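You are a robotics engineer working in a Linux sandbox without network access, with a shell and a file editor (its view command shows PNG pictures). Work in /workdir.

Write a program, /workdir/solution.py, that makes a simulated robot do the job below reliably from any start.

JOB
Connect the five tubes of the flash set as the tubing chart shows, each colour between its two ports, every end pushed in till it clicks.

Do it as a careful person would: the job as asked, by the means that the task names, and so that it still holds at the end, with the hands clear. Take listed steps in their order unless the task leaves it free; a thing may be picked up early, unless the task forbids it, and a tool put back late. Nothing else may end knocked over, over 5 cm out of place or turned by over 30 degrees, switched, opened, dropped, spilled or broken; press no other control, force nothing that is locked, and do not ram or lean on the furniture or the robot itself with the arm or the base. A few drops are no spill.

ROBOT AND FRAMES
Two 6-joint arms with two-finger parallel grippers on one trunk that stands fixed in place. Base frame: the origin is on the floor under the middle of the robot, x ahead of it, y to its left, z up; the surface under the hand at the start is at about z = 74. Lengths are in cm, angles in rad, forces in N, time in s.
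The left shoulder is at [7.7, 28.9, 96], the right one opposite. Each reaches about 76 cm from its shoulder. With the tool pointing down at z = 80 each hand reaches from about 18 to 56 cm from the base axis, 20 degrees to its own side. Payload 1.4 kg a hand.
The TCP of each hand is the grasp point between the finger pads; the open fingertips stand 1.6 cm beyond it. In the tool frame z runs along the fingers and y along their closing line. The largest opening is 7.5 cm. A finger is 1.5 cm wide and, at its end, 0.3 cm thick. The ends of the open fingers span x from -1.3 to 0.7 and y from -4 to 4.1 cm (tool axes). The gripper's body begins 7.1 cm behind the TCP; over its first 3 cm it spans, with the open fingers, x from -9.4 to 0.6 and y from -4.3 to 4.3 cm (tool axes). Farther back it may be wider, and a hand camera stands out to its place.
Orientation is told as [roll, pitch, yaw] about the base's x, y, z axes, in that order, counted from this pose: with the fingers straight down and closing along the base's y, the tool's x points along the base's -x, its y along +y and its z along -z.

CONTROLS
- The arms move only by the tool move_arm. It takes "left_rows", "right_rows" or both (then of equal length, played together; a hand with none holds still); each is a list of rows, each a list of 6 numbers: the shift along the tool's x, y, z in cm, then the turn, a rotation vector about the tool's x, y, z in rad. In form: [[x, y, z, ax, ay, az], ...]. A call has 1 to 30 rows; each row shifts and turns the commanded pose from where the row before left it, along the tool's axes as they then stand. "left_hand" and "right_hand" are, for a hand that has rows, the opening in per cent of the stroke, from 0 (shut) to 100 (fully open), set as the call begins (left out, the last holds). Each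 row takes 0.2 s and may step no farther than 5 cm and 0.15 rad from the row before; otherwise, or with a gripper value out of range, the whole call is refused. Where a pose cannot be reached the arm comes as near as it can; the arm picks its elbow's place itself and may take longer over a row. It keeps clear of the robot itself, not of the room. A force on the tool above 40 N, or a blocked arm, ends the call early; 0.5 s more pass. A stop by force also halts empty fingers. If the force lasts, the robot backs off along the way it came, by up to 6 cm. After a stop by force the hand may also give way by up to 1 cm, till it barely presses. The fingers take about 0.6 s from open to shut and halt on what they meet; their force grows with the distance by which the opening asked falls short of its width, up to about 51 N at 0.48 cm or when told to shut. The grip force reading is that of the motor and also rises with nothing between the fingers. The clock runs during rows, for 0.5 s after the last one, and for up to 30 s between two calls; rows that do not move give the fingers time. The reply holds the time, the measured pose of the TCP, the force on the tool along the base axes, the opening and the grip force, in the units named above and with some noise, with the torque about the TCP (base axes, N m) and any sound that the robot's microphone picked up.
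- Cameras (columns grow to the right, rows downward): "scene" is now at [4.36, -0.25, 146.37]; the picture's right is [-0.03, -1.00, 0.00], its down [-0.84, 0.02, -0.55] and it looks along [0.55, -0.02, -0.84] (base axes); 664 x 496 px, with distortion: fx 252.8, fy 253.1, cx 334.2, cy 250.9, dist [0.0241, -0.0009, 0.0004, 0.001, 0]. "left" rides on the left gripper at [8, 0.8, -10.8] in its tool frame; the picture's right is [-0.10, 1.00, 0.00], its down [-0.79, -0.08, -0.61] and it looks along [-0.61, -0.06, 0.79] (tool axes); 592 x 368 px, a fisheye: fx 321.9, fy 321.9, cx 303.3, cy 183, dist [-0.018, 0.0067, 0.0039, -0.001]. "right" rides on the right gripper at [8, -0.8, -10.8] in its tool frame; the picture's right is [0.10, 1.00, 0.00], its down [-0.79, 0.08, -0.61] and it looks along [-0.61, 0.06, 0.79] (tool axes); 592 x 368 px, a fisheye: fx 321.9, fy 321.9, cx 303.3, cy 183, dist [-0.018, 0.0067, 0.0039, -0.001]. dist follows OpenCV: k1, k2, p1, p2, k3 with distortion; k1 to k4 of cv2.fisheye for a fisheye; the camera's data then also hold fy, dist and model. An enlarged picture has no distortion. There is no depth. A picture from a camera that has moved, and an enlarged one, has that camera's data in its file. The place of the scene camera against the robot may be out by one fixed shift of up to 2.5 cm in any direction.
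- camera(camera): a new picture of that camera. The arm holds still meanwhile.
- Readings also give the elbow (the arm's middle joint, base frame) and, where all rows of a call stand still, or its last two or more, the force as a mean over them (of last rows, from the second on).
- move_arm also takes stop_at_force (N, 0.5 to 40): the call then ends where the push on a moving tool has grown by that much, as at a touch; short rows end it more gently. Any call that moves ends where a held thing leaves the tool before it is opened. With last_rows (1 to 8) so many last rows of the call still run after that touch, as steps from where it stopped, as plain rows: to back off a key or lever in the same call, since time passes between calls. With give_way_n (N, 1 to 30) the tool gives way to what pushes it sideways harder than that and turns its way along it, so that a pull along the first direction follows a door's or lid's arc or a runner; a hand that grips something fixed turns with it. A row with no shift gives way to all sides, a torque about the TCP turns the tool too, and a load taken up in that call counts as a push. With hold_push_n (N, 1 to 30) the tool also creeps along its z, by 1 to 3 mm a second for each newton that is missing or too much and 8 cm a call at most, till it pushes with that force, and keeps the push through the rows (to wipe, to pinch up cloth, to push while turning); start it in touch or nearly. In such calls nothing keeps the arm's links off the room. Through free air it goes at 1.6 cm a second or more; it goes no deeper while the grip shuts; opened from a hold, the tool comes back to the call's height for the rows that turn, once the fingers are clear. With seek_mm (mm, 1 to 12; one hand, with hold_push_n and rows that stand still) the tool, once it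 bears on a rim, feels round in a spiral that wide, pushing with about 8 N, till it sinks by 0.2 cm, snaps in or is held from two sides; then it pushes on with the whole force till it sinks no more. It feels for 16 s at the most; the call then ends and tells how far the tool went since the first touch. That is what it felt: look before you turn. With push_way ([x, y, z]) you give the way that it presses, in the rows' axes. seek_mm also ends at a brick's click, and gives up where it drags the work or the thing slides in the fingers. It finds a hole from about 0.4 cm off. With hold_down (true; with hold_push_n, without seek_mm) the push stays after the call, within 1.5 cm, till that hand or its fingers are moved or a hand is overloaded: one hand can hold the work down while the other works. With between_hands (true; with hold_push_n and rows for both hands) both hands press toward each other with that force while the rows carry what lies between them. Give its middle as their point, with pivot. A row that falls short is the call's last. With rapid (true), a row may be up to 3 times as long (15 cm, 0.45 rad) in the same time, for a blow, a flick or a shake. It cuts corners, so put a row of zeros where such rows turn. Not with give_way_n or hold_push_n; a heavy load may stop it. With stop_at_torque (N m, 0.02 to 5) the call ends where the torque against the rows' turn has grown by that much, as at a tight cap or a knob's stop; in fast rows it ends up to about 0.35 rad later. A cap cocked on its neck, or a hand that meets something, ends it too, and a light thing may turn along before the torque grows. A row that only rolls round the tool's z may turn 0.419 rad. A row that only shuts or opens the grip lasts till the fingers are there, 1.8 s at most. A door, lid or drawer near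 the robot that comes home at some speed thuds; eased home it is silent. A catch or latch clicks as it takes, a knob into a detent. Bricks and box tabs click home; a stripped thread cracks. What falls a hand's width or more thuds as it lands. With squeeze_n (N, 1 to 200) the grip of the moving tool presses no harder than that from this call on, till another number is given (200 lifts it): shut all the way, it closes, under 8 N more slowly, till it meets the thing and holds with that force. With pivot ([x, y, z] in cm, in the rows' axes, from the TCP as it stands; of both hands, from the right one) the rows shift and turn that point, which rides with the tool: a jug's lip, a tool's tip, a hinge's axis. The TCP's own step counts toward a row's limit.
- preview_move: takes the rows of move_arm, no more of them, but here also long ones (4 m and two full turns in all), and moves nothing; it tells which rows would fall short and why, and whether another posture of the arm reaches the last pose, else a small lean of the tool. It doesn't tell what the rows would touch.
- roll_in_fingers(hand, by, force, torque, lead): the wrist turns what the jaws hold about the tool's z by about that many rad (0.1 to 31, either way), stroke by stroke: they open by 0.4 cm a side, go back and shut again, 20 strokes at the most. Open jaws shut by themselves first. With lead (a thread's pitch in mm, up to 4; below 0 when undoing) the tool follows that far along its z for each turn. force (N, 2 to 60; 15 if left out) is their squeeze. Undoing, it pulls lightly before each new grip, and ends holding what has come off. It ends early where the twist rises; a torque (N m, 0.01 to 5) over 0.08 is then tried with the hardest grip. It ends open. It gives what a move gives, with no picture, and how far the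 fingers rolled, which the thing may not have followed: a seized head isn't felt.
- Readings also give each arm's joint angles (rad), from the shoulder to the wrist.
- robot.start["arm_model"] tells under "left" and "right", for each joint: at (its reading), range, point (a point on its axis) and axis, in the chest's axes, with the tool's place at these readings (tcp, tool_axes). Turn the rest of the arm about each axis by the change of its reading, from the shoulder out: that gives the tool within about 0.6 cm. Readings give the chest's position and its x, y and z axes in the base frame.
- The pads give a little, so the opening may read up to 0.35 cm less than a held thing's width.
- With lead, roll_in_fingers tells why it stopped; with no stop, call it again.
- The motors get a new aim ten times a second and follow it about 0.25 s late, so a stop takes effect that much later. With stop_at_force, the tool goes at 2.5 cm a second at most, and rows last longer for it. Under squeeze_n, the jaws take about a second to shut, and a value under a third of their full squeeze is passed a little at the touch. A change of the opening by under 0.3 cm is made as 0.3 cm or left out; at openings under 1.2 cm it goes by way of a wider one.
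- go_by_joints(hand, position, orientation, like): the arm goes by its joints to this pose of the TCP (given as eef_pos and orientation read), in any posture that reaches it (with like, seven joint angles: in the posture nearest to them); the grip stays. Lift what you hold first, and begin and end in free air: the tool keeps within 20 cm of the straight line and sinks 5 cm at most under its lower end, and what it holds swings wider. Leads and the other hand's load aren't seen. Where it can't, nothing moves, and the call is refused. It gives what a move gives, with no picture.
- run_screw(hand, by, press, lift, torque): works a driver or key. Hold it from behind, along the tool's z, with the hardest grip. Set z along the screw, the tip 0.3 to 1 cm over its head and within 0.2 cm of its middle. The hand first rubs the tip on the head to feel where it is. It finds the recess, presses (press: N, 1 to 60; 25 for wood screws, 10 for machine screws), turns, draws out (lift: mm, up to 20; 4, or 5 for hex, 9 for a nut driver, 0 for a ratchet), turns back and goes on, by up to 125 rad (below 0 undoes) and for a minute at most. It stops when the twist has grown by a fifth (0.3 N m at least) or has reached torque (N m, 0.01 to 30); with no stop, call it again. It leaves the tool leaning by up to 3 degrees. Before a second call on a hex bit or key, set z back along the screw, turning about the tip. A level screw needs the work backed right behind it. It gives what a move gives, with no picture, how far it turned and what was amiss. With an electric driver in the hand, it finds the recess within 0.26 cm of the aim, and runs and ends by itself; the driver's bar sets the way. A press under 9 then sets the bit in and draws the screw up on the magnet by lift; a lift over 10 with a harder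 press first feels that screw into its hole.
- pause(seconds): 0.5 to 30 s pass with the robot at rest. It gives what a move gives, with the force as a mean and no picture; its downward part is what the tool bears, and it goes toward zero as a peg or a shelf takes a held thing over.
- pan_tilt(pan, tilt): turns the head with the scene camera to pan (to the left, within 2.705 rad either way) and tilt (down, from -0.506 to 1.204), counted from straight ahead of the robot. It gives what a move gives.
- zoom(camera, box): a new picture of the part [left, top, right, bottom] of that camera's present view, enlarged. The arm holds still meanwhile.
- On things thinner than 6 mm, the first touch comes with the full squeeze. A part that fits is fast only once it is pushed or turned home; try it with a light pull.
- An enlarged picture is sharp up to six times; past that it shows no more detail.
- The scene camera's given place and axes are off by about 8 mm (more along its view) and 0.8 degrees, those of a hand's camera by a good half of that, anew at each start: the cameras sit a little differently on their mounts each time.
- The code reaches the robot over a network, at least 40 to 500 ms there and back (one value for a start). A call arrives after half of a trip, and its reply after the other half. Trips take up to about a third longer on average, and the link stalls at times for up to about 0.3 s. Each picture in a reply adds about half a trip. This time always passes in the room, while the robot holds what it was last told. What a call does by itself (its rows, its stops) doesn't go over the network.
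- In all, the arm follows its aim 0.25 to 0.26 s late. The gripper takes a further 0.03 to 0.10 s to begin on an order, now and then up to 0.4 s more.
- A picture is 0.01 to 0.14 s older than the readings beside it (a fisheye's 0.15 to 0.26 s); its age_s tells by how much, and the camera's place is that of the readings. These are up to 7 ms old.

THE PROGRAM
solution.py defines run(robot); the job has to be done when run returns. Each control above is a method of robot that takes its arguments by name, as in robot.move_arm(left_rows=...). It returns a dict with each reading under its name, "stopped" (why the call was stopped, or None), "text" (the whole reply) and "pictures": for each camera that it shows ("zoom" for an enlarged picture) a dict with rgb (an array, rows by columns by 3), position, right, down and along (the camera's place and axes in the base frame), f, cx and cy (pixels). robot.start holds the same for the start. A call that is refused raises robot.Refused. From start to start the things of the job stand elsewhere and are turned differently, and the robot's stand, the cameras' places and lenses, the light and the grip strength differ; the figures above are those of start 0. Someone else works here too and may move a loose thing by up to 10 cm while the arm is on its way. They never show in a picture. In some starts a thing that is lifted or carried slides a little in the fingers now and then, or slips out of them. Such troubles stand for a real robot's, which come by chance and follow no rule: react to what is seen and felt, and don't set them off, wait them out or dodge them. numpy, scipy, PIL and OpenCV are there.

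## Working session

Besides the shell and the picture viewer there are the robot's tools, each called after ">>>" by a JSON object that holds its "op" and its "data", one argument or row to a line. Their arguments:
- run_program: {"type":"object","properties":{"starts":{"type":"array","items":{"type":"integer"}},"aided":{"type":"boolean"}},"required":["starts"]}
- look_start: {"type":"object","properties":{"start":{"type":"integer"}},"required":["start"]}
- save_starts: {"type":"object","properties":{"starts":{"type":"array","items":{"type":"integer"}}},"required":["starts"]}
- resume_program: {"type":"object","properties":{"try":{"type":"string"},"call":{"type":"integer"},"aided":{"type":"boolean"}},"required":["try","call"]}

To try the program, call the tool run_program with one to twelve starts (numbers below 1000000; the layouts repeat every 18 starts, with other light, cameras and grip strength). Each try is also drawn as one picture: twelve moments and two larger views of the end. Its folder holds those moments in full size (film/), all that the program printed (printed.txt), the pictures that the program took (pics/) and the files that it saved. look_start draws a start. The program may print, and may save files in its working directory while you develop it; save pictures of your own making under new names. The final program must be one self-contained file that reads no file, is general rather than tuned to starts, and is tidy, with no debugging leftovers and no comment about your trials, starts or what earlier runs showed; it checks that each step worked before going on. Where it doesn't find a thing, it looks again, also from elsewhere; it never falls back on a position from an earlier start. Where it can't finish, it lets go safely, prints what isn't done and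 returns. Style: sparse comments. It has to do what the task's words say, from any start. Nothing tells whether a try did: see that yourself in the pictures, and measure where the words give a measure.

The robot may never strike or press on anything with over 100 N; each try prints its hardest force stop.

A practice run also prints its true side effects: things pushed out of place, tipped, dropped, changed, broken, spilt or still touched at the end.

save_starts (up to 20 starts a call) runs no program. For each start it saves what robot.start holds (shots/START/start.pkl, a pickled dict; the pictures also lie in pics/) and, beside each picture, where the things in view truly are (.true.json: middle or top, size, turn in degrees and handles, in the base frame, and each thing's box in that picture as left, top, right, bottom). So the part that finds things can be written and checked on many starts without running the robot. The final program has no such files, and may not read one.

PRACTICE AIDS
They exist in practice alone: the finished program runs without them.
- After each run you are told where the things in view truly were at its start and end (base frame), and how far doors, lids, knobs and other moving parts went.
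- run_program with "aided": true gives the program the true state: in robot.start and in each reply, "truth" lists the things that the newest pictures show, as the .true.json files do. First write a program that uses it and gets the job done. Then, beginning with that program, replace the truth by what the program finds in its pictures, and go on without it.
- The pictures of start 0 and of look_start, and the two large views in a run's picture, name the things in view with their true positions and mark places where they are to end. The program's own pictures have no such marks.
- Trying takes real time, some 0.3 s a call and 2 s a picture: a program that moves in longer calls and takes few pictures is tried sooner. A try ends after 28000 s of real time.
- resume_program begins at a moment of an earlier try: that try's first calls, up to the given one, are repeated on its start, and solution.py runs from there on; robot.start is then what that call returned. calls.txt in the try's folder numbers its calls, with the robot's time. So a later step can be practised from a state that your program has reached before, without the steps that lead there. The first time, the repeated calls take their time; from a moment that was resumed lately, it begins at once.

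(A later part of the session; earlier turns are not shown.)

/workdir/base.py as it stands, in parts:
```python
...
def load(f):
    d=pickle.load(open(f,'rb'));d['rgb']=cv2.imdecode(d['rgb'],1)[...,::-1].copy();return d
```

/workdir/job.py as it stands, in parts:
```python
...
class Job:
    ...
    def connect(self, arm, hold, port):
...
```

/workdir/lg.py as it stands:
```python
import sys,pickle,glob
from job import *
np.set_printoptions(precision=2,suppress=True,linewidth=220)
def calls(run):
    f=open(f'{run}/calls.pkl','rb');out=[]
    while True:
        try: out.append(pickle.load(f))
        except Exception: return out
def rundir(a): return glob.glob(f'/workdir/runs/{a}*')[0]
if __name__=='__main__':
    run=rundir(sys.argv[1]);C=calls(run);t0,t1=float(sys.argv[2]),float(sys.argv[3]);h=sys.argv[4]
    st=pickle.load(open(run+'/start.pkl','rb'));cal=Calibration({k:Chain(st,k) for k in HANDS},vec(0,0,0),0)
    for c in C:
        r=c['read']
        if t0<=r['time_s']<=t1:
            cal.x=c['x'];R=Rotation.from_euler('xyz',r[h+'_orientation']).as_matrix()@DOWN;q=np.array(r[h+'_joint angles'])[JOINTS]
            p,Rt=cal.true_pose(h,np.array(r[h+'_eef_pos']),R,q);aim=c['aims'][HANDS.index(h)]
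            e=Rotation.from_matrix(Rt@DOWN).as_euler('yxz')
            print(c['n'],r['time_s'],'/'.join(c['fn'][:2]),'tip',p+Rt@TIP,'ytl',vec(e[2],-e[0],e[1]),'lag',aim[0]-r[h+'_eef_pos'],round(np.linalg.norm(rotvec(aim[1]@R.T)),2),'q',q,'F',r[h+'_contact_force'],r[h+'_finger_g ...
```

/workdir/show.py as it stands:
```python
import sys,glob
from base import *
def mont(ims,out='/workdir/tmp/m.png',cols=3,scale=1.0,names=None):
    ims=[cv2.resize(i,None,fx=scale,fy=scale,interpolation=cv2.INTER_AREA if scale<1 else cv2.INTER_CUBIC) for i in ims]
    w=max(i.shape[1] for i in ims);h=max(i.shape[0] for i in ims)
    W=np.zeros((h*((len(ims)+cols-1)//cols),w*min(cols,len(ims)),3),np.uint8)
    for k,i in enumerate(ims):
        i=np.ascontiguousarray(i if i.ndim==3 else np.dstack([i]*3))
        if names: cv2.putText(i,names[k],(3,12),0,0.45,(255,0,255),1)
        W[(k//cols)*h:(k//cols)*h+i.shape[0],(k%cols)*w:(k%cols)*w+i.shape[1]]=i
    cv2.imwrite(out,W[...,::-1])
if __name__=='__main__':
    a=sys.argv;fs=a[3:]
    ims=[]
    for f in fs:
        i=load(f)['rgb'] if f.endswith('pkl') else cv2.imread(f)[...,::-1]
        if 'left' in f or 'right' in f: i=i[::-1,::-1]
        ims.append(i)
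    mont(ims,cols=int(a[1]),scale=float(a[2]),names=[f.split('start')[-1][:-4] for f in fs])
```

```bash
cd /workdir; python3 - <<'E'
from lg import *
C=calls(rundir('009'))
base=set(C[5]['read'])
import collections
seen=collections.Counter()
for c in C:
    for k,v in c['read'].items():
        if k not in base and 'mean force' not in k and k!='stops so far':
            key=(k[:25],str(v)[:30]);seen[key]+=1
            if seen[key]==1: print(c['n'],c['fn'][:1],k,':',str(v)[:420])
print(base)
E
python3 lg.py 009 325 341 right | cut -c1-200;  python3 lg.py 009 768 798 left | cut -c1-200
```

```text
2 ['find_set'] right joints allow a turn about the tool's z of : [2.618, -1.745]
22 ['calibrate'] right joints allow a turn about the tool's z of : [1.571, -2.618]
24 ['calibrate'] right joints allow a turn about the tool's z of : [1.745, -2.443]
26 ['calibrate'] right joints allow a turn about the tool's z of : [1.396, -2.793]
30 ['calibrate'] right joints allow a turn about the tool's z of : [0.524, -3.665]
34 ['calibrate'] right joints allow a turn about the tool's z of : [2.618, -1.571]
36 ['withdraw'] right joints allow a turn about the tool's z of : [2.269, -1.92]
63 ['push'] heard : snap
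103 ['approach'] right joints allow a turn about the tool's z of : [3.142, -1.047]
115 ['connect'] right joints allow a turn about the tool's z of : [1.396, -2.618]
134 ['approach'] right joints allow a turn about the tool's z of : [0.698, -3.491]
140 ['carry'] right joints allow a turn about the tool's z of : [1.92, -2.269]
163 ['approach'] right joints allow a turn about the tool's z of : [3.316, -0.873]
165 ['take'] right joints allow a turn about the tool's z of : [3.491, -0.873]
171 ['carry'] right joints allow a turn about the tool's z of : [1.047, -0.873]
172 ['connect'] right joints allow a turn about the tool's z of : [1.222, -0.698]
175 ['connect'] right joints allow a turn about the tool's z of : [1.222, -0.349]
180 ['push'] right joints allow a turn about the tool's z of : [1.222, -0.175]
185 ['push'] right joints allow a turn about the tool's z of : [1.222, 0.0]
189 ['withdraw'] right hand out of reach, approached as far as the arm can : row 4 (row 4: the arm can't take that pose from this posture; short by 0.7 cm and 0.017 rad)
189 ['withdraw'] right joints allow a turn about the tool's z of : [0.0, 0.0]
190 ['withdraw'] right hand out of reach, approached as far as the arm can : row 14 (row 14: the arm would meet the robot's body; short by 3.9 cm and 0.035 rad)
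190 ['withdraw'] right joints allow a turn about the tool's z of : [1.92, 0.0]
194 ['approach'] right hand out of reach, approached as far as the arm can : row 18 (row 18: joint 6 at its end (1 is at the shoulder); short by 0.5 cm and 0.052 rad)
194 ['approach'] right joints allow a turn about the tool's z of : [0.0, -1.92]
196 ['take'] right joints allow a turn about the tool's z of : [0.0, -1.745]
196 ['take'] stopped in row 3 (right hand) : the force on the tool passed its limit at 53 N (the readings are from after the stop); the commanded pose is now the measured one
198 ['withdraw'] right hand out of reach, approached as far as the arm can : row 1 (row 1: joint 6 at its end (1 is at the shoulder); short by 0.7 cm and 0.052 rad)
198 ['withdraw'] right joints allow a turn about the tool's z of : [0.0, -1.396]
199 ['withdraw'] right hand out of reach, approached as far as the arm can : row 8 (row 8: the arm would meet the robot's body; short by 2.9 cm and 0.017 rad)
199 ['withdraw'] right joints allow a turn about the tool's z of : [0.175, 0.0]
241 ['withdraw'] left hand out of reach, approached as far as the arm can : row 6 (row 6: the arm can't take that pose from this posture; short by 1.1 cm and 0.052 rad)
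246 ['approach'] right hand out of reach, approached as far as the arm can : row 9 (row 9: the arm can't take that pose from this posture; short by 0.4 cm and 0.0 rad)
246 ['approach'] right joints allow a turn about the tool's z of : [0.524, -0.175]
246 ['approach'] stopped in row 10 (right hand) : the force on the tool passed its limit at 108 N (the readings are from after the stop); the commanded pose is now the measured one
248 ['withdraw'] right joints allow a turn about the tool's z of : [1.047, -3.142]
249 ['withdraw'] right joints allow a turn about the tool's z of : [2.793, -1.571]
255 ['take'] right joints allow a turn about the tool's z of : [0.349, -3.665]
266 ['connect'] right joints allow a turn about the tool's z of : [2.094, -2.094]
295 ['push'] right joints allow a turn about the tool's z of : [2.094, -1.92]
384 ['approach'] right joints allow a turn about the tool's z of : [1.745, -2.618]
391 ['take'] stopped in row 1 (right hand) : the force on the tool passed its limit at 40 N (the readings are from after the stop); the commanded pose is now the measured one
415 ['rake'] heard : pop
419 ['rake'] stopped in row 8 (left hand) : the force on the tool passed its limit at 46 N (the readings are from after the stop); the commanded pose is now the measured one
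452 ['withdraw'] heard : thud, thud
462 ['take'] right joints allow a turn about the tool's z of : [1.571, -2.793]
472 ['approach'] right joints allow a turn about the tool's z of : [1.222, -2.967]
496 ['push'] stopped in row 6 (right hand) : the arm was blocked; the commanded pose is now the measured one
504 ['approach'] right joints allow a turn about the tool's z of : [0.0, -4.189]
507 ['take'] right joints allow a turn about the tool's z of : [0.0, -4.014]
520 ['approach'] right joints allow a turn about the tool's z of : [0.349, -3.84]
522 ['take'] right joints allow a turn about the tool's z of : [0.175, -4.014]
542 ['push'] right joints allow a turn about the tool's z of : [2.269, -1.745]
639 ['withdraw'] right joints allow a turn about the tool's z of : [2.443, -1.92]
946 ['approach'] right joints allow a turn about the tool's z of : [2.967, -1.222]
949 ['take'] right joints allow a turn about the tool's z of : [2.793, -1.222]
1154 ['take'] right joints allow a turn about the tool's z of : [1.571, -2.443]
1247 ['push'] right joints allow a turn about the tool's z of : [1.745, -2.269]
{'right_eef_pos', 'right_grip_force', 'left_joint angles', 'right_torque', 'chest axes', 'stopped', 'left_eef_pos', 'left_finger_gap', 'right_mean force', 'left_torque', 'head pan, tilt', 'right_orientation', 'left_mean force', 'left_elbow', 'left_grip_force', 'left_orientation', 'time_s', "left joints allow a turn about the tool's z of", 'right_elbow', 'right_finger_gap', 'chest position', 'right_joint angles', 'right_contact_force', 'left_contact_force'}
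183 326.6 push/connect tip [-1.32 -5.84  2.24] ytl [-0.   0.7 -0. ] lag [ 2.93 -0.36  1.28] 0.14 q [0.98 1.33 0.54 0.74 2.14 0.81] F [-13.7, -2.7, 1.1] 1.34  
184 328.4 push/connect tip [-1.02 -5.87  2.31] ytl [-0.01  0.69 -0.  ] lag [ 3.7  -0.54  1.69] 0.17 q [0.98 1.36 0.5  0.77 2.14 0.81] F [-16.4, -3.3, 0.2] 1.34  
185 330.5 push/connect tip [-0.49 -5.81  2.31] ytl [-0.01  0.7   0.01] lag [ 4.26 -0.82  2.15] 0.2 q [0.97 1.38 0.46 0.77 2.14 0.81] F [-14.2, 5.0, 3.1] 1.34 snap 
186 333.1 push/connect tip [-1.25 -5.42  2.12] ytl [0.   0.69 0.01] lag [ 0.62 -0.41 -0.03] 0.02 q [0.98 1.35 0.51 0.74 2.12 0.8 ] F [-5.6, -4.9, 0.8] 1.34  
187 333.1 connect/run tip [-1.25 -5.42  2.12] ytl [0.   0.69 0.01] lag [ 0.62 -0.41 -0.03] 0.02 q [0.98 1.35 0.51 0.74 2.12 0.8 ] F [-5.6, -4.9, 0.8] 1.34  
188 335.6 connect/run tip [-0.97 -5.68  2.11] ytl [0.   0.69 0.01] lag [ 0.33 -0.15 -0.02] 0.01 q [0.97 1.35 0.53 0.73 2.13 0.8 ] F [-2.1, -4.8, -0.5] 2.66  
189 337.3 withdraw/run tip [-4.19 -5.62 10.32] ytl [0.01 0.64 0.01] lag [-3.42  0.01  6.62] 0.34 q [1.01 1.27 0.33 1.06 2.09 0.84] F [-0.8, -1.8, 0.4] 2.66  
190 341.0 withdraw/run tip [-21.95 -51.95  10.48] ytl [-0.4   0.31  0.15] lag [ -6.72 -19.17  14.35] 0.45 q [-0.13 -0.41  2.62  0.5   1.52  0.25] F [0.5, 0.2, -0.2] 2.66  
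191 341.0 overview/survey tip [-21.95 -51.95  10.48] ytl [-0.4   0.31  0.15] lag [ -6.72 -19.17  14.35] 0.45 q [-0.13 -0.41  2.62  0.5   1.52  0.25] F [0.5, 0.2, -0.2] 2.66  
192 341.0 overview/survey tip [-21.95 -51.95  10.48] ytl [-0.4   0.31  0.15] lag [ -6.72 -19.17  14.35] 0.45 q [-0.13 -0.41  2.62  0.5   1.52  0.25] F [0.5, 0.2, -0.2] 2.66  
193 341.0 overview/survey tip [-21.95 -51.95  10.48] ytl [-0.4   0.31  0.15] lag [ -6.72 -19.17  14.35] 0.45 q [-0.13 -0.41  2.62  0.5   1.52  0.25] F [0.5, 0.2, -0.2] 2.66  
414 776.1 approach/rake tip [-2.35 -4.11  7.  ] ytl [-1.56  0.1   0.44] lag [-1.11 -0.56  0.99] 0.04 q [ 0.46  0.41  2.09  0.17  1.67 -1.17] F [0.5, -1.1, 1.3] 0.0  
415 778.1 rake/run tip [-1.65 -3.71  0.82] ytl [-1.56  0.08  0.42] lag [-0.83 -0.94  0.99] 0.03 q [ 0.45  0.6   2.09 -0.01  1.68 -1.19] F [-1.1, 0.2, 1.2] 0.0 pop 
416 779.4 rake/run tip [-2.04 -4.74  1.51] ytl [-1.57  0.11  0.42] lag [-1.12 -0.66  1.08] 0.04 q [ 0.46  0.58  2.09  0.01  1.66 -1.18] F [1.4, -0.9, -0.6] 0.0  
417 780.7 rake/run tip [-2.29 -4.77  1.76] ytl [-1.58  0.1   0.4 ] lag [-1.24 -0.56  1.08] 0.04 q [ 0.47  0.57  2.08  0.05  1.66 -1.18] F [0.1, 0.6, -1.2] 0.0  
418 782.0 rake/run tip [-2.38 -4.68  1.9 ] ytl [-1.57  0.1   0.4 ] lag [-1.31 -0.55  0.97] 0.04 q [ 0.47  0.56  2.08  0.05  1.66 -1.17] F [1.0, -0.8, -0.6] 0.0  
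419 784.3 rake/run tip [-1.51 -4.17  0.36] ytl [-1.56  0.09  0.43] lag [-0.97 -0.47 -0.46] 0.03 q [ 0.46  0.62  2.08 -0.02  1.68 -1.18] F [-1.2, 0.5, 2.9] 0.0  stopped in row 8 (left hand): the force 
420 791.6 let_go/run tip [-1.08 -4.22  0.76] ytl [-1.57  0.08  0.45] lag [-0.4   0.05 -0.4 ] 0.02 q [ 0.46  0.62  2.08 -0.03  1.69 -1.18] F [-1.5, -0.2, 6.1] 1.82  
421 794.9 withdraw/run tip [-8.02 -4.16 16.59] ytl [-0.79  0.29 -0.  ] lag [ 0.01 -0.06  0.41] 0.01 q [ 0.35  0.27  1.74  0.84  1.45 -0.45] F [-0.5, -0.2, -0.6] 2.3  
```

```bash
cd /workdir; ls runs/009_start4/k | grep connect | tr '\n' ' '; python3 - <<'E'
from lg import *
from base import load
from show import mont
fs=sorted(glob.glob(rundir('009')+'/k/*connect.pkl'));ims=[];names=[]
for f in fs:
    d=load(f)
    if d['f']>1500: ims.append(d['rgb'][::-1,::-1]);names.append(f.split('/')[-1][:10]+' '+d['info']['port'])
mont(ims[:20],cols=5,scale=.52,names=names)
E
```

```text
0051_left_connect.pkl 0052_left_connect.pkl 0065_left_connect.pkl 0082_left_connect.pkl 0083_left_connect.pkl 0096_left_connect.pkl 0113_right_connect.pkl 0114_right_connect.pkl 0127_right_connect.pkl 0142_right_connect.pkl 0143_right_connect.pkl 0156_right_connect.pkl 0173_right_connect.pkl 0174_right_connect.pkl 0187_right_connect.pkl 0226_left_connect.pkl 0227_left_connect.pkl 0239_left_connect.pkl 0263_right_connect.pkl 0264_right_connect.pkl 0481_right_connect.pkl 0482_right_connect.pkl 0529_right_connect.pkl 0530_right_connect.pkl 0654_right_connect.pkl 0655_right_connect.pkl 0797_right_connect.pkl 0798_right_connect.pkl 0831_right_connect.pkl 0832_right_connect.pkl 0845_right_connect.pkl 0861_right_connect.pkl 0862_right_connect.pkl 0956_right_connect.pkl 0957_right_connect.pkl 1048_right_connect.pkl 1049_right_connect.pkl 1159_right_connect.pkl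 1160_right_connect.pkl 1264_right_connect.pkl 1265_right_connect.pkl 
```

View /workdir/tmp/m.png

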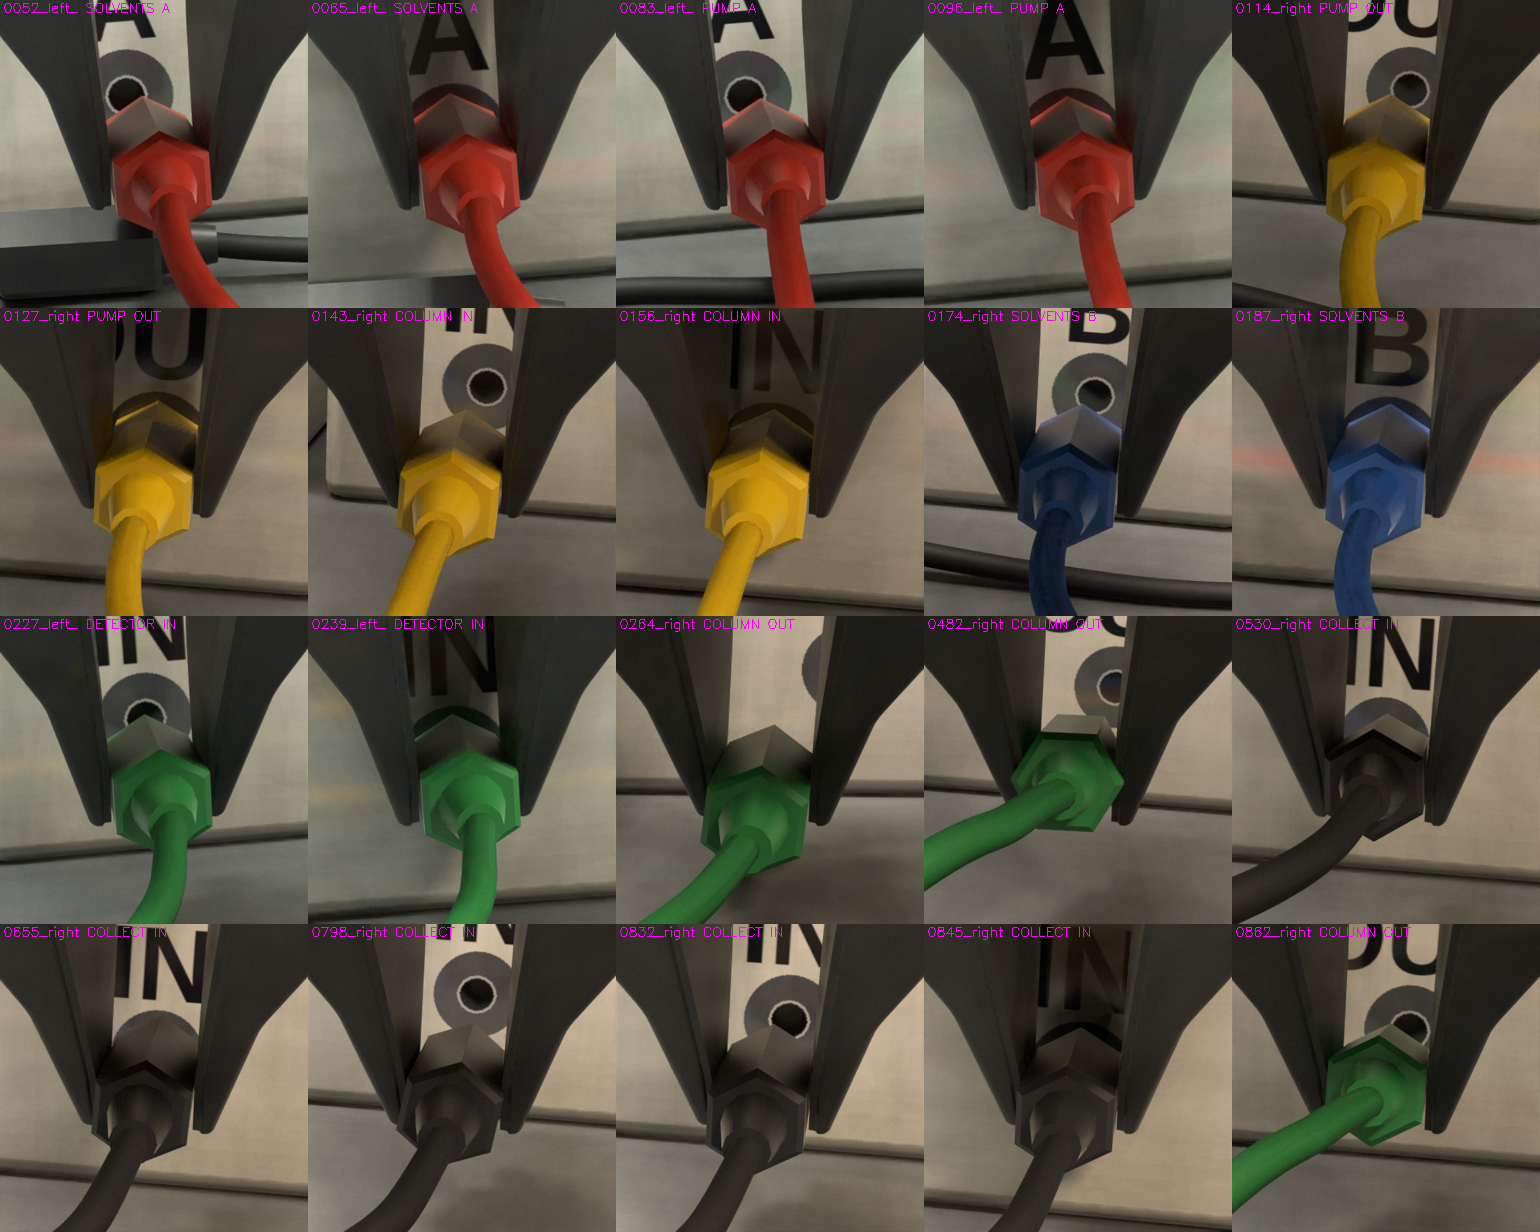

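```bash
cd /workdir; ls; wc -l core.py scene.py job.py dev.py; cat core.py
```

```text
__pycache__
base.py
core.py
dev.py
exp8.py
job.py
lg.py
mont.py
panel.py
pics
runs
scene.py
shots
show.py
solution.py
start0
t1.py
t10.py
t11.py
t2.py
t3.py
t4.py
t5.py
t6.py
t7.py
t8.py
t9.py
tmp
  517 core.py
  170 scene.py
  379 job.py
   35 dev.py
 1101 total
import cv2
import numpy as np
from scipy import ndimage
from scipy.optimize import least_squares
from scipy.spatial import cKDTree
from scipy.spatial.transform import Rotation

# Lengths are in cm. The set's frame: x into its front, y to the left from
# the port SOLVENTS A, z up from the bench.
PORTS = {"SOLVENTS A": 0.0, "SOLVENTS B": -5.6, "PUMP A": -12.8, "PUMP B": -18.3,
         "PUMP OUT": -23.8, "DETECTOR IN": -31.0, "DETECTOR OUT": -36.6,
         "COLUMN IN": -44.0, "COLUMN OUT": -49.6, "COLLECT IN": -57.8}
PORT_Y = np.array(list(PORTS.values()))
MODULES = [(3.2, -8.8), (-9.8, -26.8), (-27.8, -39.8), (-40.8, -52.8), (-53.8, -61.8)]
PORT_Z, RING, BAND, SET_TOP = 2.6, 0.835, (5.2, 6.6), 7.1
BENCH_Z = 74.0

HANDS = ("left", "right")
JOINTS = [0, 1, 3, 4, 5, 6]
DOWN = np.diag([-1.0, 1.0, -1.0])
X, Y, Z = np.eye(3)
STROKE = 7.5
TIP = np.array([0.6, 0.0, 1.6])
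TIP_HALF = 0.13
STILL = [0.0] * 6
STIFFNESS = 100 * np.array([200, 250, 250, 15, 12, 12])  # N cm per rad


def vec(*v):
    return np.array(v, float)


def rot(v):
    return cv2.Rodrigues(np.asarray(v, float))[0]


def rotvec(R):
    return Rotation.from_matrix(R).as_rotvec()


def unit(v):
    return v / np.linalg.norm(v, axis=-1, keepdims=True)


def skew(v):
    return np.array([[0, -v[2], v[1]], [v[2], 0, -v[0]], [-v[1], v[0], 0]])


def wrap(a):
    return (a + np.pi) % (2 * np.pi) - np.pi


def heading(yaw):
    return vec(np.cos(yaw), np.sin(yaw), 0)


def attitude(yaw, tilt, lean=0.0):
    """Fingers down, swung forward by tilt, leaning about the heading, turned to yaw."""
    return rot(yaw * Z) @ rot(lean * X) @ rot(-tilt * Y) @ DOWN


class View:
    """A picture with its camera's pose (R, t) in some frame."""

    def __init__(self, pic):
        self.rgb = np.asarray(pic["rgb"])
        self.R = Rotation.from_matrix(np.array([pic["right"], pic["down"], pic["along"]]).T).as_matrix()
        self.t = np.array(pic["position"], float)
        self.f = vec(pic["f"], pic.get("fy", pic["f"]))
        self.c = vec(pic["cx"], pic["cy"])
        self.model, self.dist = pic.get("model"), pic.get("dist")

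    def at(self, R, t):
        other = object.__new__(View)
        other.__dict__.update(self.__dict__, R=R, t=t)
        return other

    def project(self, points):
        p = (np.asarray(points, float) - self.t) @ self.R
        k = self.dist
        if self.model == "fisheye":
            r = np.hypot(p[..., 0], p[..., 1]) + 1e-9
            a = np.arctan2(r, p[..., 2])
            scale = a * (1 + k[0] * a**2 + k[1] * a**4 + k[2] * a**6 + k[3] * a**8) / r
        else:
            scale = 1 / np.maximum(p[..., 2], 1e-3)
            if self.model:
                r2 = np.minimum((p[..., 0]**2 + p[..., 1]**2) * scale**2, 9)
                scale = scale * (1 + k[0] * r2 + k[1] * r2**2)
        return p[..., :2] * scale[..., None] * self.f + self.c

    def rays(self, uv):
        xy = (np.asarray(uv, float) - self.c) / self.f
        return unit(np.concatenate([xy, np.ones_like(xy[..., :1])], -1)) @ self.R.T

    def box(self, points):
        uv = self.project(points)
        size = self.rgb.shape[1::-1]
        lo, hi = np.clip(uv.min(0), 0, size), np.clip(uv.max(0), 0, size)
        return [int(v) for v in (*lo, *np.ceil(hi))]

    def read(self, image, points):
        return sample(image, self.project(points))

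    def brightness(self):
        return np.log(cv2.GaussianBlur(self.rgb[..., :2].astype(np.float32).mean(2), (0, 0), 0.8) + 12)


def sample(image, uv):
    uv = np.clip(uv, -9, 9999).astype(np.float32)
    return cv2.remap(image, uv[..., 0], uv[..., 1], cv2.INTER_LINEAR, borderValue=(np.nan,) * 4)


def peaks(score, size, least):
    return np.argwhere((score == cv2.dilate(score, np.ones((size, size)))) & (score > least))


# ---- the set's front as a landmark ----

def front_edges():
    points, normals = [], []
    for y in PORT_Y:
        for a in np.arange(20) * np.pi / 10:
            n = vec(0, np.cos(a), np.sin(a))
            if n[2] < 0.9:
                points.append(vec(0, y, PORT_Z) + RING * n)
                normals.append(n)
    for left, right in MODULES:
        for y in np.arange(left - 0.6, right + 0.5, -0.5):
            points += [vec(0, y, BAND[0]), vec(0, y, BAND[1])]
            normals += [-Z, Z]
    return np.array(points), np.array(normals)


EDGE_POINTS, EDGE_NORMALS = front_edges()


def on_front(rays, R, t):
    d = rays @ R.T
    return t - d * (t[0] / d[:, 0])[:, None]


def find_rings(view, y_range, z_range, s=8):
    """Dark rings on the plane x = 0, as (y, z, score)."""
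    ys, zs = np.arange(*y_range, 1 / s), np.arange(*z_range, 1 / s)
    y, z = np.meshgrid(ys, zs)
    flat = view.read(view.brightness(), np.stack([0 * y, y, z], -1))
    seen = np.isfinite(flat)
    dz, dy = np.mgrid[-12:13, -12:13] / s
    r = np.hypot(dy, dz)
    ring = np.clip((r - RING) * s + 0.5, 0, 1).astype(np.float32)
    mask = ((r < 1.35) & (r > 0.4) & (dz < 1.05)).astype(np.float32)
    score = cv2.matchTemplate(np.nan_to_num(flat), ring, cv2.TM_CCOEFF_NORMED, mask=mask)
    score = np.nan_to_num(score, posinf=0, neginf=0)
    score[(cv2.erode(seen.astype(np.uint8), np.ones((21, 21)))[12:-12, 12:-12] == 0) | (score > 1)] = 0
    i, j = peaks(score, 9, 0.7).T
    return np.c_[ys[j + 12], zs[i + 12], score[i, j]]


def match_rings(rings, reach):
    """Pairs (port, ring) of the row of ports that fits the rings best."""
    best, pairs = 0, np.zeros((0, 2), int)
    scale, slope = [a.ravel() for a in np.meshgrid(np.arange(0.88, 1.125, 0.01), np.arange(-0.12, 0.125, 0.015))]
    for ring in rings:
        for y in PORT_Y:
            shift = np.linalg.norm(ring[:2] - [y, PORT_Z])
            if shift > reach:
                continue
            row = ring[:2] + np.stack([np.outer(scale, PORT_Y - y), np.outer(slope, PORT_Y - y)], -1)
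            dist = np.linalg.norm(row[:, :, None] - rings[:, :2], axis=-1)
            near, which = dist.min(2), dist.argmin(2)
            value = (rings[which, 2] * np.clip(1 - near / 0.6, 0, 1)).sum(1) - 0.3 * shift / reach
            k = value.argmax()
            if value[k] > best:
                best, pairs = value[k], np.c_[np.arange(len(PORT_Y)), which[k]][near[k] < 0.6]
    return pairs


def pose_from_rings(view, rings, pairs, spread):
    rays = (np.c_[np.zeros(len(pairs)), rings[pairs[:, 1], :2]] - view.t) @ view.R
    ports = np.c_[PORT_Y[pairs[:, 0]], np.full(len(pairs), PORT_Z)]

    def misfit(x):
        hit = on_front(rays, rot(x[3:]) @ view.R, view.t + x[:3])
        return np.r_[(hit[:, 1:] - ports).ravel() / 0.08, x / np.repeat(spread, 3)]

    x = least_squares(misfit, np.zeros(6)).x
    return view.at(rot(x[3:]) @ view.R, view.t + x[:3])


def fit_front(views, prior, spread, ranges=(0.5, 0.3, 0.15, 0.1)):
    """Camera pose from the edges of rings and bands in views that share it.

    Gives R, t, the information that the edges hold, and how many of them fit."""
    R, t = views[0].R, views[0].t
    images = [v.brightness() for v in views]
    for reach in ranges:
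        steps = np.linspace(-reach - 0.06, reach + 0.06, 41)
        step = steps[1] - steps[0]
        w = max(1, round(0.06 / step))
        found = []
        for view, image in zip(views, images):
            profile = view.at(R, t).read(image, EDGE_POINTS[:, None] + steps[:, None] * EDGE_NORMALS[:, None])
            rise = np.nan_to_num(profile[:, 2 * w:] - profile[:, :-2 * w])
            i, j = np.arange(len(rise)), rise.argmax(1)
            good = (rise[i, j] > 0.12) & (j > 0) & (j < rise.shape[1] - 1) & np.isfinite(profile).all(1)
            j = np.clip(j, 1, rise.shape[1] - 2)
            a, b, c = rise[i, j - 1], rise[i, j], rise[i, j + 1]
            offset = steps[j + w] + step * 0.5 * (a - c) / np.minimum(a - 2 * b + c, -1e-6)
            found.append(np.c_[i, offset][good])
        index, offset = np.vstack(found).T
        if len(index) < 12:
            return R, t, np.zeros((6, 6)), 0
        points, normals = EDGE_POINTS[index.astype(int)], EDGE_NORMALS[index.astype(int)]
        rays = (points + offset[:, None] * normals - t) @ R

        def miss(x):
            return ((on_front(rays, rot(x[3:]) @ R, t + x[:3]) - points) * normals).sum(1)

        def misfit(x):
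            e = miss(x) / (reach / 3)
            away = np.r_[t + x[:3] - prior.t, rotvec(rot(x[3:]) @ R @ prior.R.T)]
            return np.r_[np.sign(e) * np.sqrt(np.log1p(e * e)), away / np.repeat(spread, 3)]

        x = least_squares(misfit, np.zeros(6)).x
        fits = np.abs(miss(x)) < 0.04
        slope = np.array([(miss(x + d) - miss(x))[fits] / 1e-4 for d in 1e-4 * np.eye(6)])
        R, t = rot(x[3:]) @ R, t + x[:3]
    return R, t, slope @ slope.T / 0.04**2, int(fits.sum())


def sight_front(view, reach, spread):
    """fit_front for one view whose pose may be out by reach at the front."""
    rings = find_rings(view, (-68, 10), (-5, 11))
    pairs = match_rings(rings, reach)
    if not len(pairs):
        return view.R, view.t, np.zeros((6, 6)), 0
    return fit_front([pose_from_rings(view, rings, pairs, spread)], view, spread)


def find_fingertips(views, gap):
    """Shift of the hand camera on its mount, from views given in the tool's frame."""
    view = views[0]
    backlit = np.sort([v.rgb.astype(np.float32).max(2) for v in views], 0)[-2]
    rays, tips = [], []
    for side in (-1, 1):
        tip = TIP + side * (gap / 2 + TIP_HALF) * Y
        half = 1.5 * view.f[0] / np.linalg.norm(tip - view.t)
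        steps = np.arange(-half, half, 0.25)
        uv = view.project(tip) + np.stack(np.meshgrid(steps, steps), -1)
        patch = sample(backlit, uv)
        dark, bright = np.percentile(patch, [3, 60])
        labels, _ = ndimage.label(ndimage.binary_opening(patch < dark + 0.4 * (bright - dark), iterations=2))
        finger = labels == np.bincount(labels[labels > 0]).argmax()
        point = uv[finger]
        rays.append(view.rays(point[point[:, 1] < point[:, 1].min() + half * 0.05].mean(0)))
        tips.append(tip)
    across = [np.eye(3) - np.outer(r, r) for r in rays]
    return np.linalg.solve(sum(across), sum(a @ p for a, p in zip(across, tips))) - view.t


# ---- arms ----

class Chain:
    """Kinematics of one arm in the base frame."""

    def __init__(self, start, hand):
        model, chest = start["arm_model"][hand], np.array(start["chest position"])
        self.at = np.array(model["at"])[JOINTS]
        self.low, self.high = np.array(model["range"])[JOINTS].T
        self.points = np.array(model["point"])[JOINTS] + chest
        self.axes = unit(np.array(model["axis"])[JOINTS])
        self.tcp = np.array(model["tcp"]) + chest
        self.tool = Rotation.from_matrix(np.array(model["tool_axes"]).T).as_matrix()

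    def forward(self, q):
        R, t = np.eye(3), np.zeros(3)
        points, axes = np.empty((6, 3)), np.empty((6, 3))
        for i in range(6):
            points[i], axes[i] = R @ self.points[i] + t, R @ self.axes[i]
            R = R @ rot(self.axes[i] * (q[i] - self.at[i]))
            t = points[i] - R @ self.points[i]
        return R @ self.tcp + t, R @ self.tool, points, axes

    def inverse(self, p, R, q, margin=0.0):
        for _ in range(40):
            here, turned, points, axes = self.forward(q)
            error = np.r_[p - here, 20 * cv2.Rodrigues(R @ turned.T)[0].ravel()]
            if np.linalg.norm(error) < 0.02:
                break
            jac = np.vstack([np.cross(axes, here - points).T, 20 * axes.T])
            step = np.linalg.solve(jac.T @ jac + 0.5 * np.eye(6), jac.T @ error)
            moved = np.clip(q + step * min(1, 0.4 / np.abs(step).max()), self.low + margin, self.high - margin)
            if np.abs(moved - q).max() < 1e-4:
                break
            q = moved
        return q, np.linalg.norm(error)

    def weight(self, q):
        """Rough gravity torques (N m), by which the joints sag."""
        _, R, points, axes = self.forward(q)
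        centres = [points[1], points[1:3].mean(0), points[2:4].mean(0), points[4], points[5], points[5] + 3 * R[:, 2]]
        moments = vec(0, 1.2, 1.0, 0.35, 0.35, 0.6)[:, None] * 0.0981
        return np.array([np.cross((moments * (centres - points[i]))[i:].sum(0), -Z) @ axes[i] for i in range(6)])


class Calibration:
    """Where the set stands, and how each arm's true pose differs from its readings.

    x: the set's origin and yaw; then for each hand its joints' offsets, their sag
    under load, and a small shift and turn of the hand itself."""

    ARM_SPREAD = np.r_[[0.02, 0.02, 0.02, 0.04, 0.03, 0.03], [1e-5, 0.002, 0.002, 0.012, 0.012, 1e-5],
                       [0.1] * 3, [0.006] * 3]

    def __init__(self, chains, origin, yaw):
        self.chains, self.sightings = chains, []
        self.prior = np.r_[origin[:2], BENCH_Z, yaw, np.zeros(36)]
        self.spread = np.r_[2.0, 2.0, 0.4, 0.015, self.ARM_SPREAD, self.ARM_SPREAD]
        self.x = self.prior.copy()

    @staticmethod
    def part(hand):
        return slice(4, 22) if hand == "left" else slice(22, 40)

    def true_pose(self, hand, p, R, q):
        """The hand's pose in the set's frame, from its readings."""
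        chain, x = self.chains[hand], self.x[self.part(hand)]
        p0, R0 = chain.forward(q)[:2]
        p1, R1 = chain.forward(q + x[:6] + x[6:12] * chain.weight(q))[:2]
        p, R = p1 + R1 @ R0.T @ (p - p0), R1 @ R0.T @ R
        back = rot(-self.x[3] * Z)
        return back @ (p + R @ x[12:15] - self.x[:3]), back @ R @ rot(x[15:])

    def in_base(self, p, R):
        turn = rot(self.x[3] * Z)
        return turn @ p + self.x[:3], turn @ R

    def add(self, hand, reading, mount, R, t, information):
        loose = np.diag(np.repeat([0.07, 0.003], 3)**2)
        weight = information @ np.linalg.inv(np.eye(6) + loose @ information)
        self.sightings.append((hand, reading, mount, R, t, weight))
        for _ in range(3):
            normal, pull = np.diag(self.spread**-2), (self.prior - self.x) / self.spread**2
            for sighting in self.sightings:
                error, jac, weight = self.linearise(*sighting)
                trust = 1 / max(1, np.sqrt(abs(error @ weight @ error)) / 5)
                normal += trust * jac.T @ weight @ jac
                pull += trust * jac.T @ weight @ error
            self.x += np.linalg.solve(normal, pull)

    def linearise(self, hand, reading, mount, R, t, weight):
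        p, turned = self.true_pose(hand, *reading)
        camera = p + turned @ mount[1]
        back = rot(-self.x[3] * Z)
        _, _, points, axes = self.chains[hand].forward(reading[2])
        points, axes = (points - self.x[:3]) @ back.T, axes @ back.T
        joints = np.vstack([np.cross(axes, camera - points).T, axes.T])
        jac = np.zeros((6, 40))
        jac[:3, :3], jac[:, 3] = -back, -np.r_[np.cross(Z, camera), Z]
        jac[:, self.part(hand)] = np.c_[joints, joints * self.chains[hand].weight(reading[2]),
                                        np.vstack([turned, np.zeros((3, 3))]),
                                        np.vstack([skew(p - camera) @ turned, turned])]
        return np.r_[t - camera, rotvec(R @ (turned @ mount[0]).T)], jac, weight


def rows_between(p0, R0, p1, R1, step, turn):
    spin = rotvec(R0.T @ R1)
    n = int(max(1, np.ceil(np.linalg.norm(p1 - p0) / step), np.ceil(np.linalg.norm(spin) / turn)))
    return [np.r_[(R0 @ rot(spin * i / n)).T @ (p1 - p0) / n, spin / n].tolist() for i in range(n)]


def frame(pose):
    """The TCP's place and axes for a pose: the fingertips' x, y, z, then yaw, tilt, lean."""
    R = attitude(*pose[3:])
    return pose[:3] - R @ TIP, R


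class Halted(Exception):
    """A step did not go as planned."""


class Arm:
    def __init__(self, rig, hand):
        self.rig, self.hand = rig, hand
        self.side = 1 if hand == "left" else -1
        self.chain = Chain(rig.state, hand)
        self.aim = self.reading()[:2]
        self.goal = None
        self.fisheye = self.in_tool(rig.state["pictures"][hand])
        self.shift = np.zeros(3)

    def sense(self, name):
        return np.array(self.rig.state[f"{self.hand}_{name}"], float)

    def reading(self):
        R = Rotation.from_euler("xyz", self.sense("orientation")).as_matrix() @ DOWN
        return self.sense("eef_pos"), R, self.sense("joint angles")[JOINTS]

    def frame(self):
        return self.rig.calibration.true_pose(self.hand, *self.reading())

    def tip(self):
        p, R = self.frame()
        return p + R @ TIP

    def in_tool(self, picture):
        view, (p, R, _) = View(picture), self.reading()
        return view.at(R.T @ view.R, R.T @ (view.t - p))

    def mount(self):
        return self.fisheye.R, self.fisheye.t + self.shift

    def look(self, box):
        """An enlarged picture, with its camera in the hand's frame."""
        return View(self.rig.zoom(self.hand, box)).at(*self.mount())

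    def look_at(self, point, half):
        corners = point + half * (np.array([[-1, -1, 0], [-1, 1, 0], [1, -1, 0], [1, 1, 0]]) @ self.fisheye.R.T)
        return self.look(self.fisheye.at(*self.mount()).box(corners))

    def in_set(self, view):
        p, R = self.frame()
        return view.at(R @ view.R, p + R @ view.t)

    def seed(self, p, R):
        """Joint angles near those that give this pose of the base frame."""
        to = p - self.chain.points[0]
        bearing = np.arctan2(to[1], to[0])
        twist = wrap(np.arctan2(-R[0, 1], R[1, 1]) - bearing)
        return vec(-self.side * bearing, 0.5, 1.9, 0.4, np.pi / 2, np.clip(self.side * twist, -1.8, 1.8))

    def reaches(self, pose, margin=0.06):
        p, R = self.rig.calibration.in_base(*frame(pose))
        return self.chain.inverse(p, R, self.seed(p, R), margin)[1] < 0.05

    def solve(self, pose):
        """The reading at which the hand truly has this pose."""
        calibration = self.rig.calibration
        want_p, want_R = calibration.in_base(*frame(pose))
        p, R, q = want_p, want_R, self.seed(want_p, want_R)
        for _ in range(3):
            q = self.chain.inverse(p, R, q)[0]
            got_p, got_R = calibration.in_base(*calibration.true_pose(self.hand, p, R, q))
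            p, R = p + want_p - got_p, want_R @ got_R.T @ R
        return p, R

    def play(self, rows, gap=None, **options):
        if gap is not None:
            options[f"{self.hand}_hand"] = float(np.clip(100 * gap / STROKE, 0, 100))
        for i in range(0, len(rows), 30):
            reply = self.rig.call("move_arm", **{f"{self.hand}_rows": rows[i:i + 30]}, **options)
            if reply["stopped"]:
                self.aim = self.reading()[:2]
                raise Halted(reply["stopped"])

    def drive(self, aims, step=4.0, turn=0.13, rest=0, **options):
        """Through poses given as readings."""
        rows = []
        for aim in aims:
            rows += rows_between(*self.aim, *aim, step, turn)
            self.aim = aim
        self.play(rows + [STILL] * rest, **options)

    def move(self, *poses, **options):
        """Through true poses of the set's frame."""
        aims = []
        for pose in poses:
            start = pose if self.goal is None else self.goal
            legs = 1 + int(np.abs(pose - start)[3:].max() / 0.6)
            aims += [self.solve(between) for between in np.linspace(start, pose, legs + 1)[1:]]
            self.goal = pose
        self.drive(aims, **options)

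    def settle(self, within=0.07, tries=3):
        """Works off what the soft joints leave undone."""
        p, R = frame(self.goal)
        turn = rot(self.rig.calibration.x[3] * Z)
        for _ in range(tries):
            here, turned = self.frame()
            if np.linalg.norm(p - here) < within and np.linalg.norm(rotvec(R @ turned.T)) < 0.02:
                break
            self.drive([(self.aim[0] + 0.8 * turn @ (p - here), rot(turn @ rotvec(R @ turned.T)) @ self.aim[1])], rest=1)

    def grip(self, gap):
        self.play([STILL] * 4, gap=gap)
        return float(self.sense("finger_gap"))

    def press(self, aim, point, force):
        """Aims past a pose by as much as the joints yield when that point of the tool exerts the force."""
        q = self.reading()[2]
        p, R, points, axes = self.chain.forward(q)
        bent_p, bent_R = self.chain.forward(q + np.cross(axes, p + R @ point - points) @ force / STIFFNESS)[:2]
        self.drive([(aim[0] + bent_p - p, bent_R @ R.T @ aim[1])], step=0.4, rest=2)

    def park(self):
        self.drive([(vec(20, self.side * 50, 101), attitude(self.side * 0.5, 0))], rest=1)
        self.goal = None


class Rig:
    def __init__(self, robot):
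        self.robot, self.state = robot, robot.start
        self.arms = [Arm(self, hand) for hand in HANDS]
        self.calibration = None
        self.sounds = []

    def call(self, name, **arguments):
        reply = getattr(self.robot, name)(**arguments)
        if "left_eef_pos" in reply:
            self.state = reply
        if reply.get("heard"):
            self.sounds.append(str(reply["heard"]))
        return reply

    def zoom(self, camera, box):
        return self.call("zoom", camera=camera, box=box)["pictures"]["zoom"]
```

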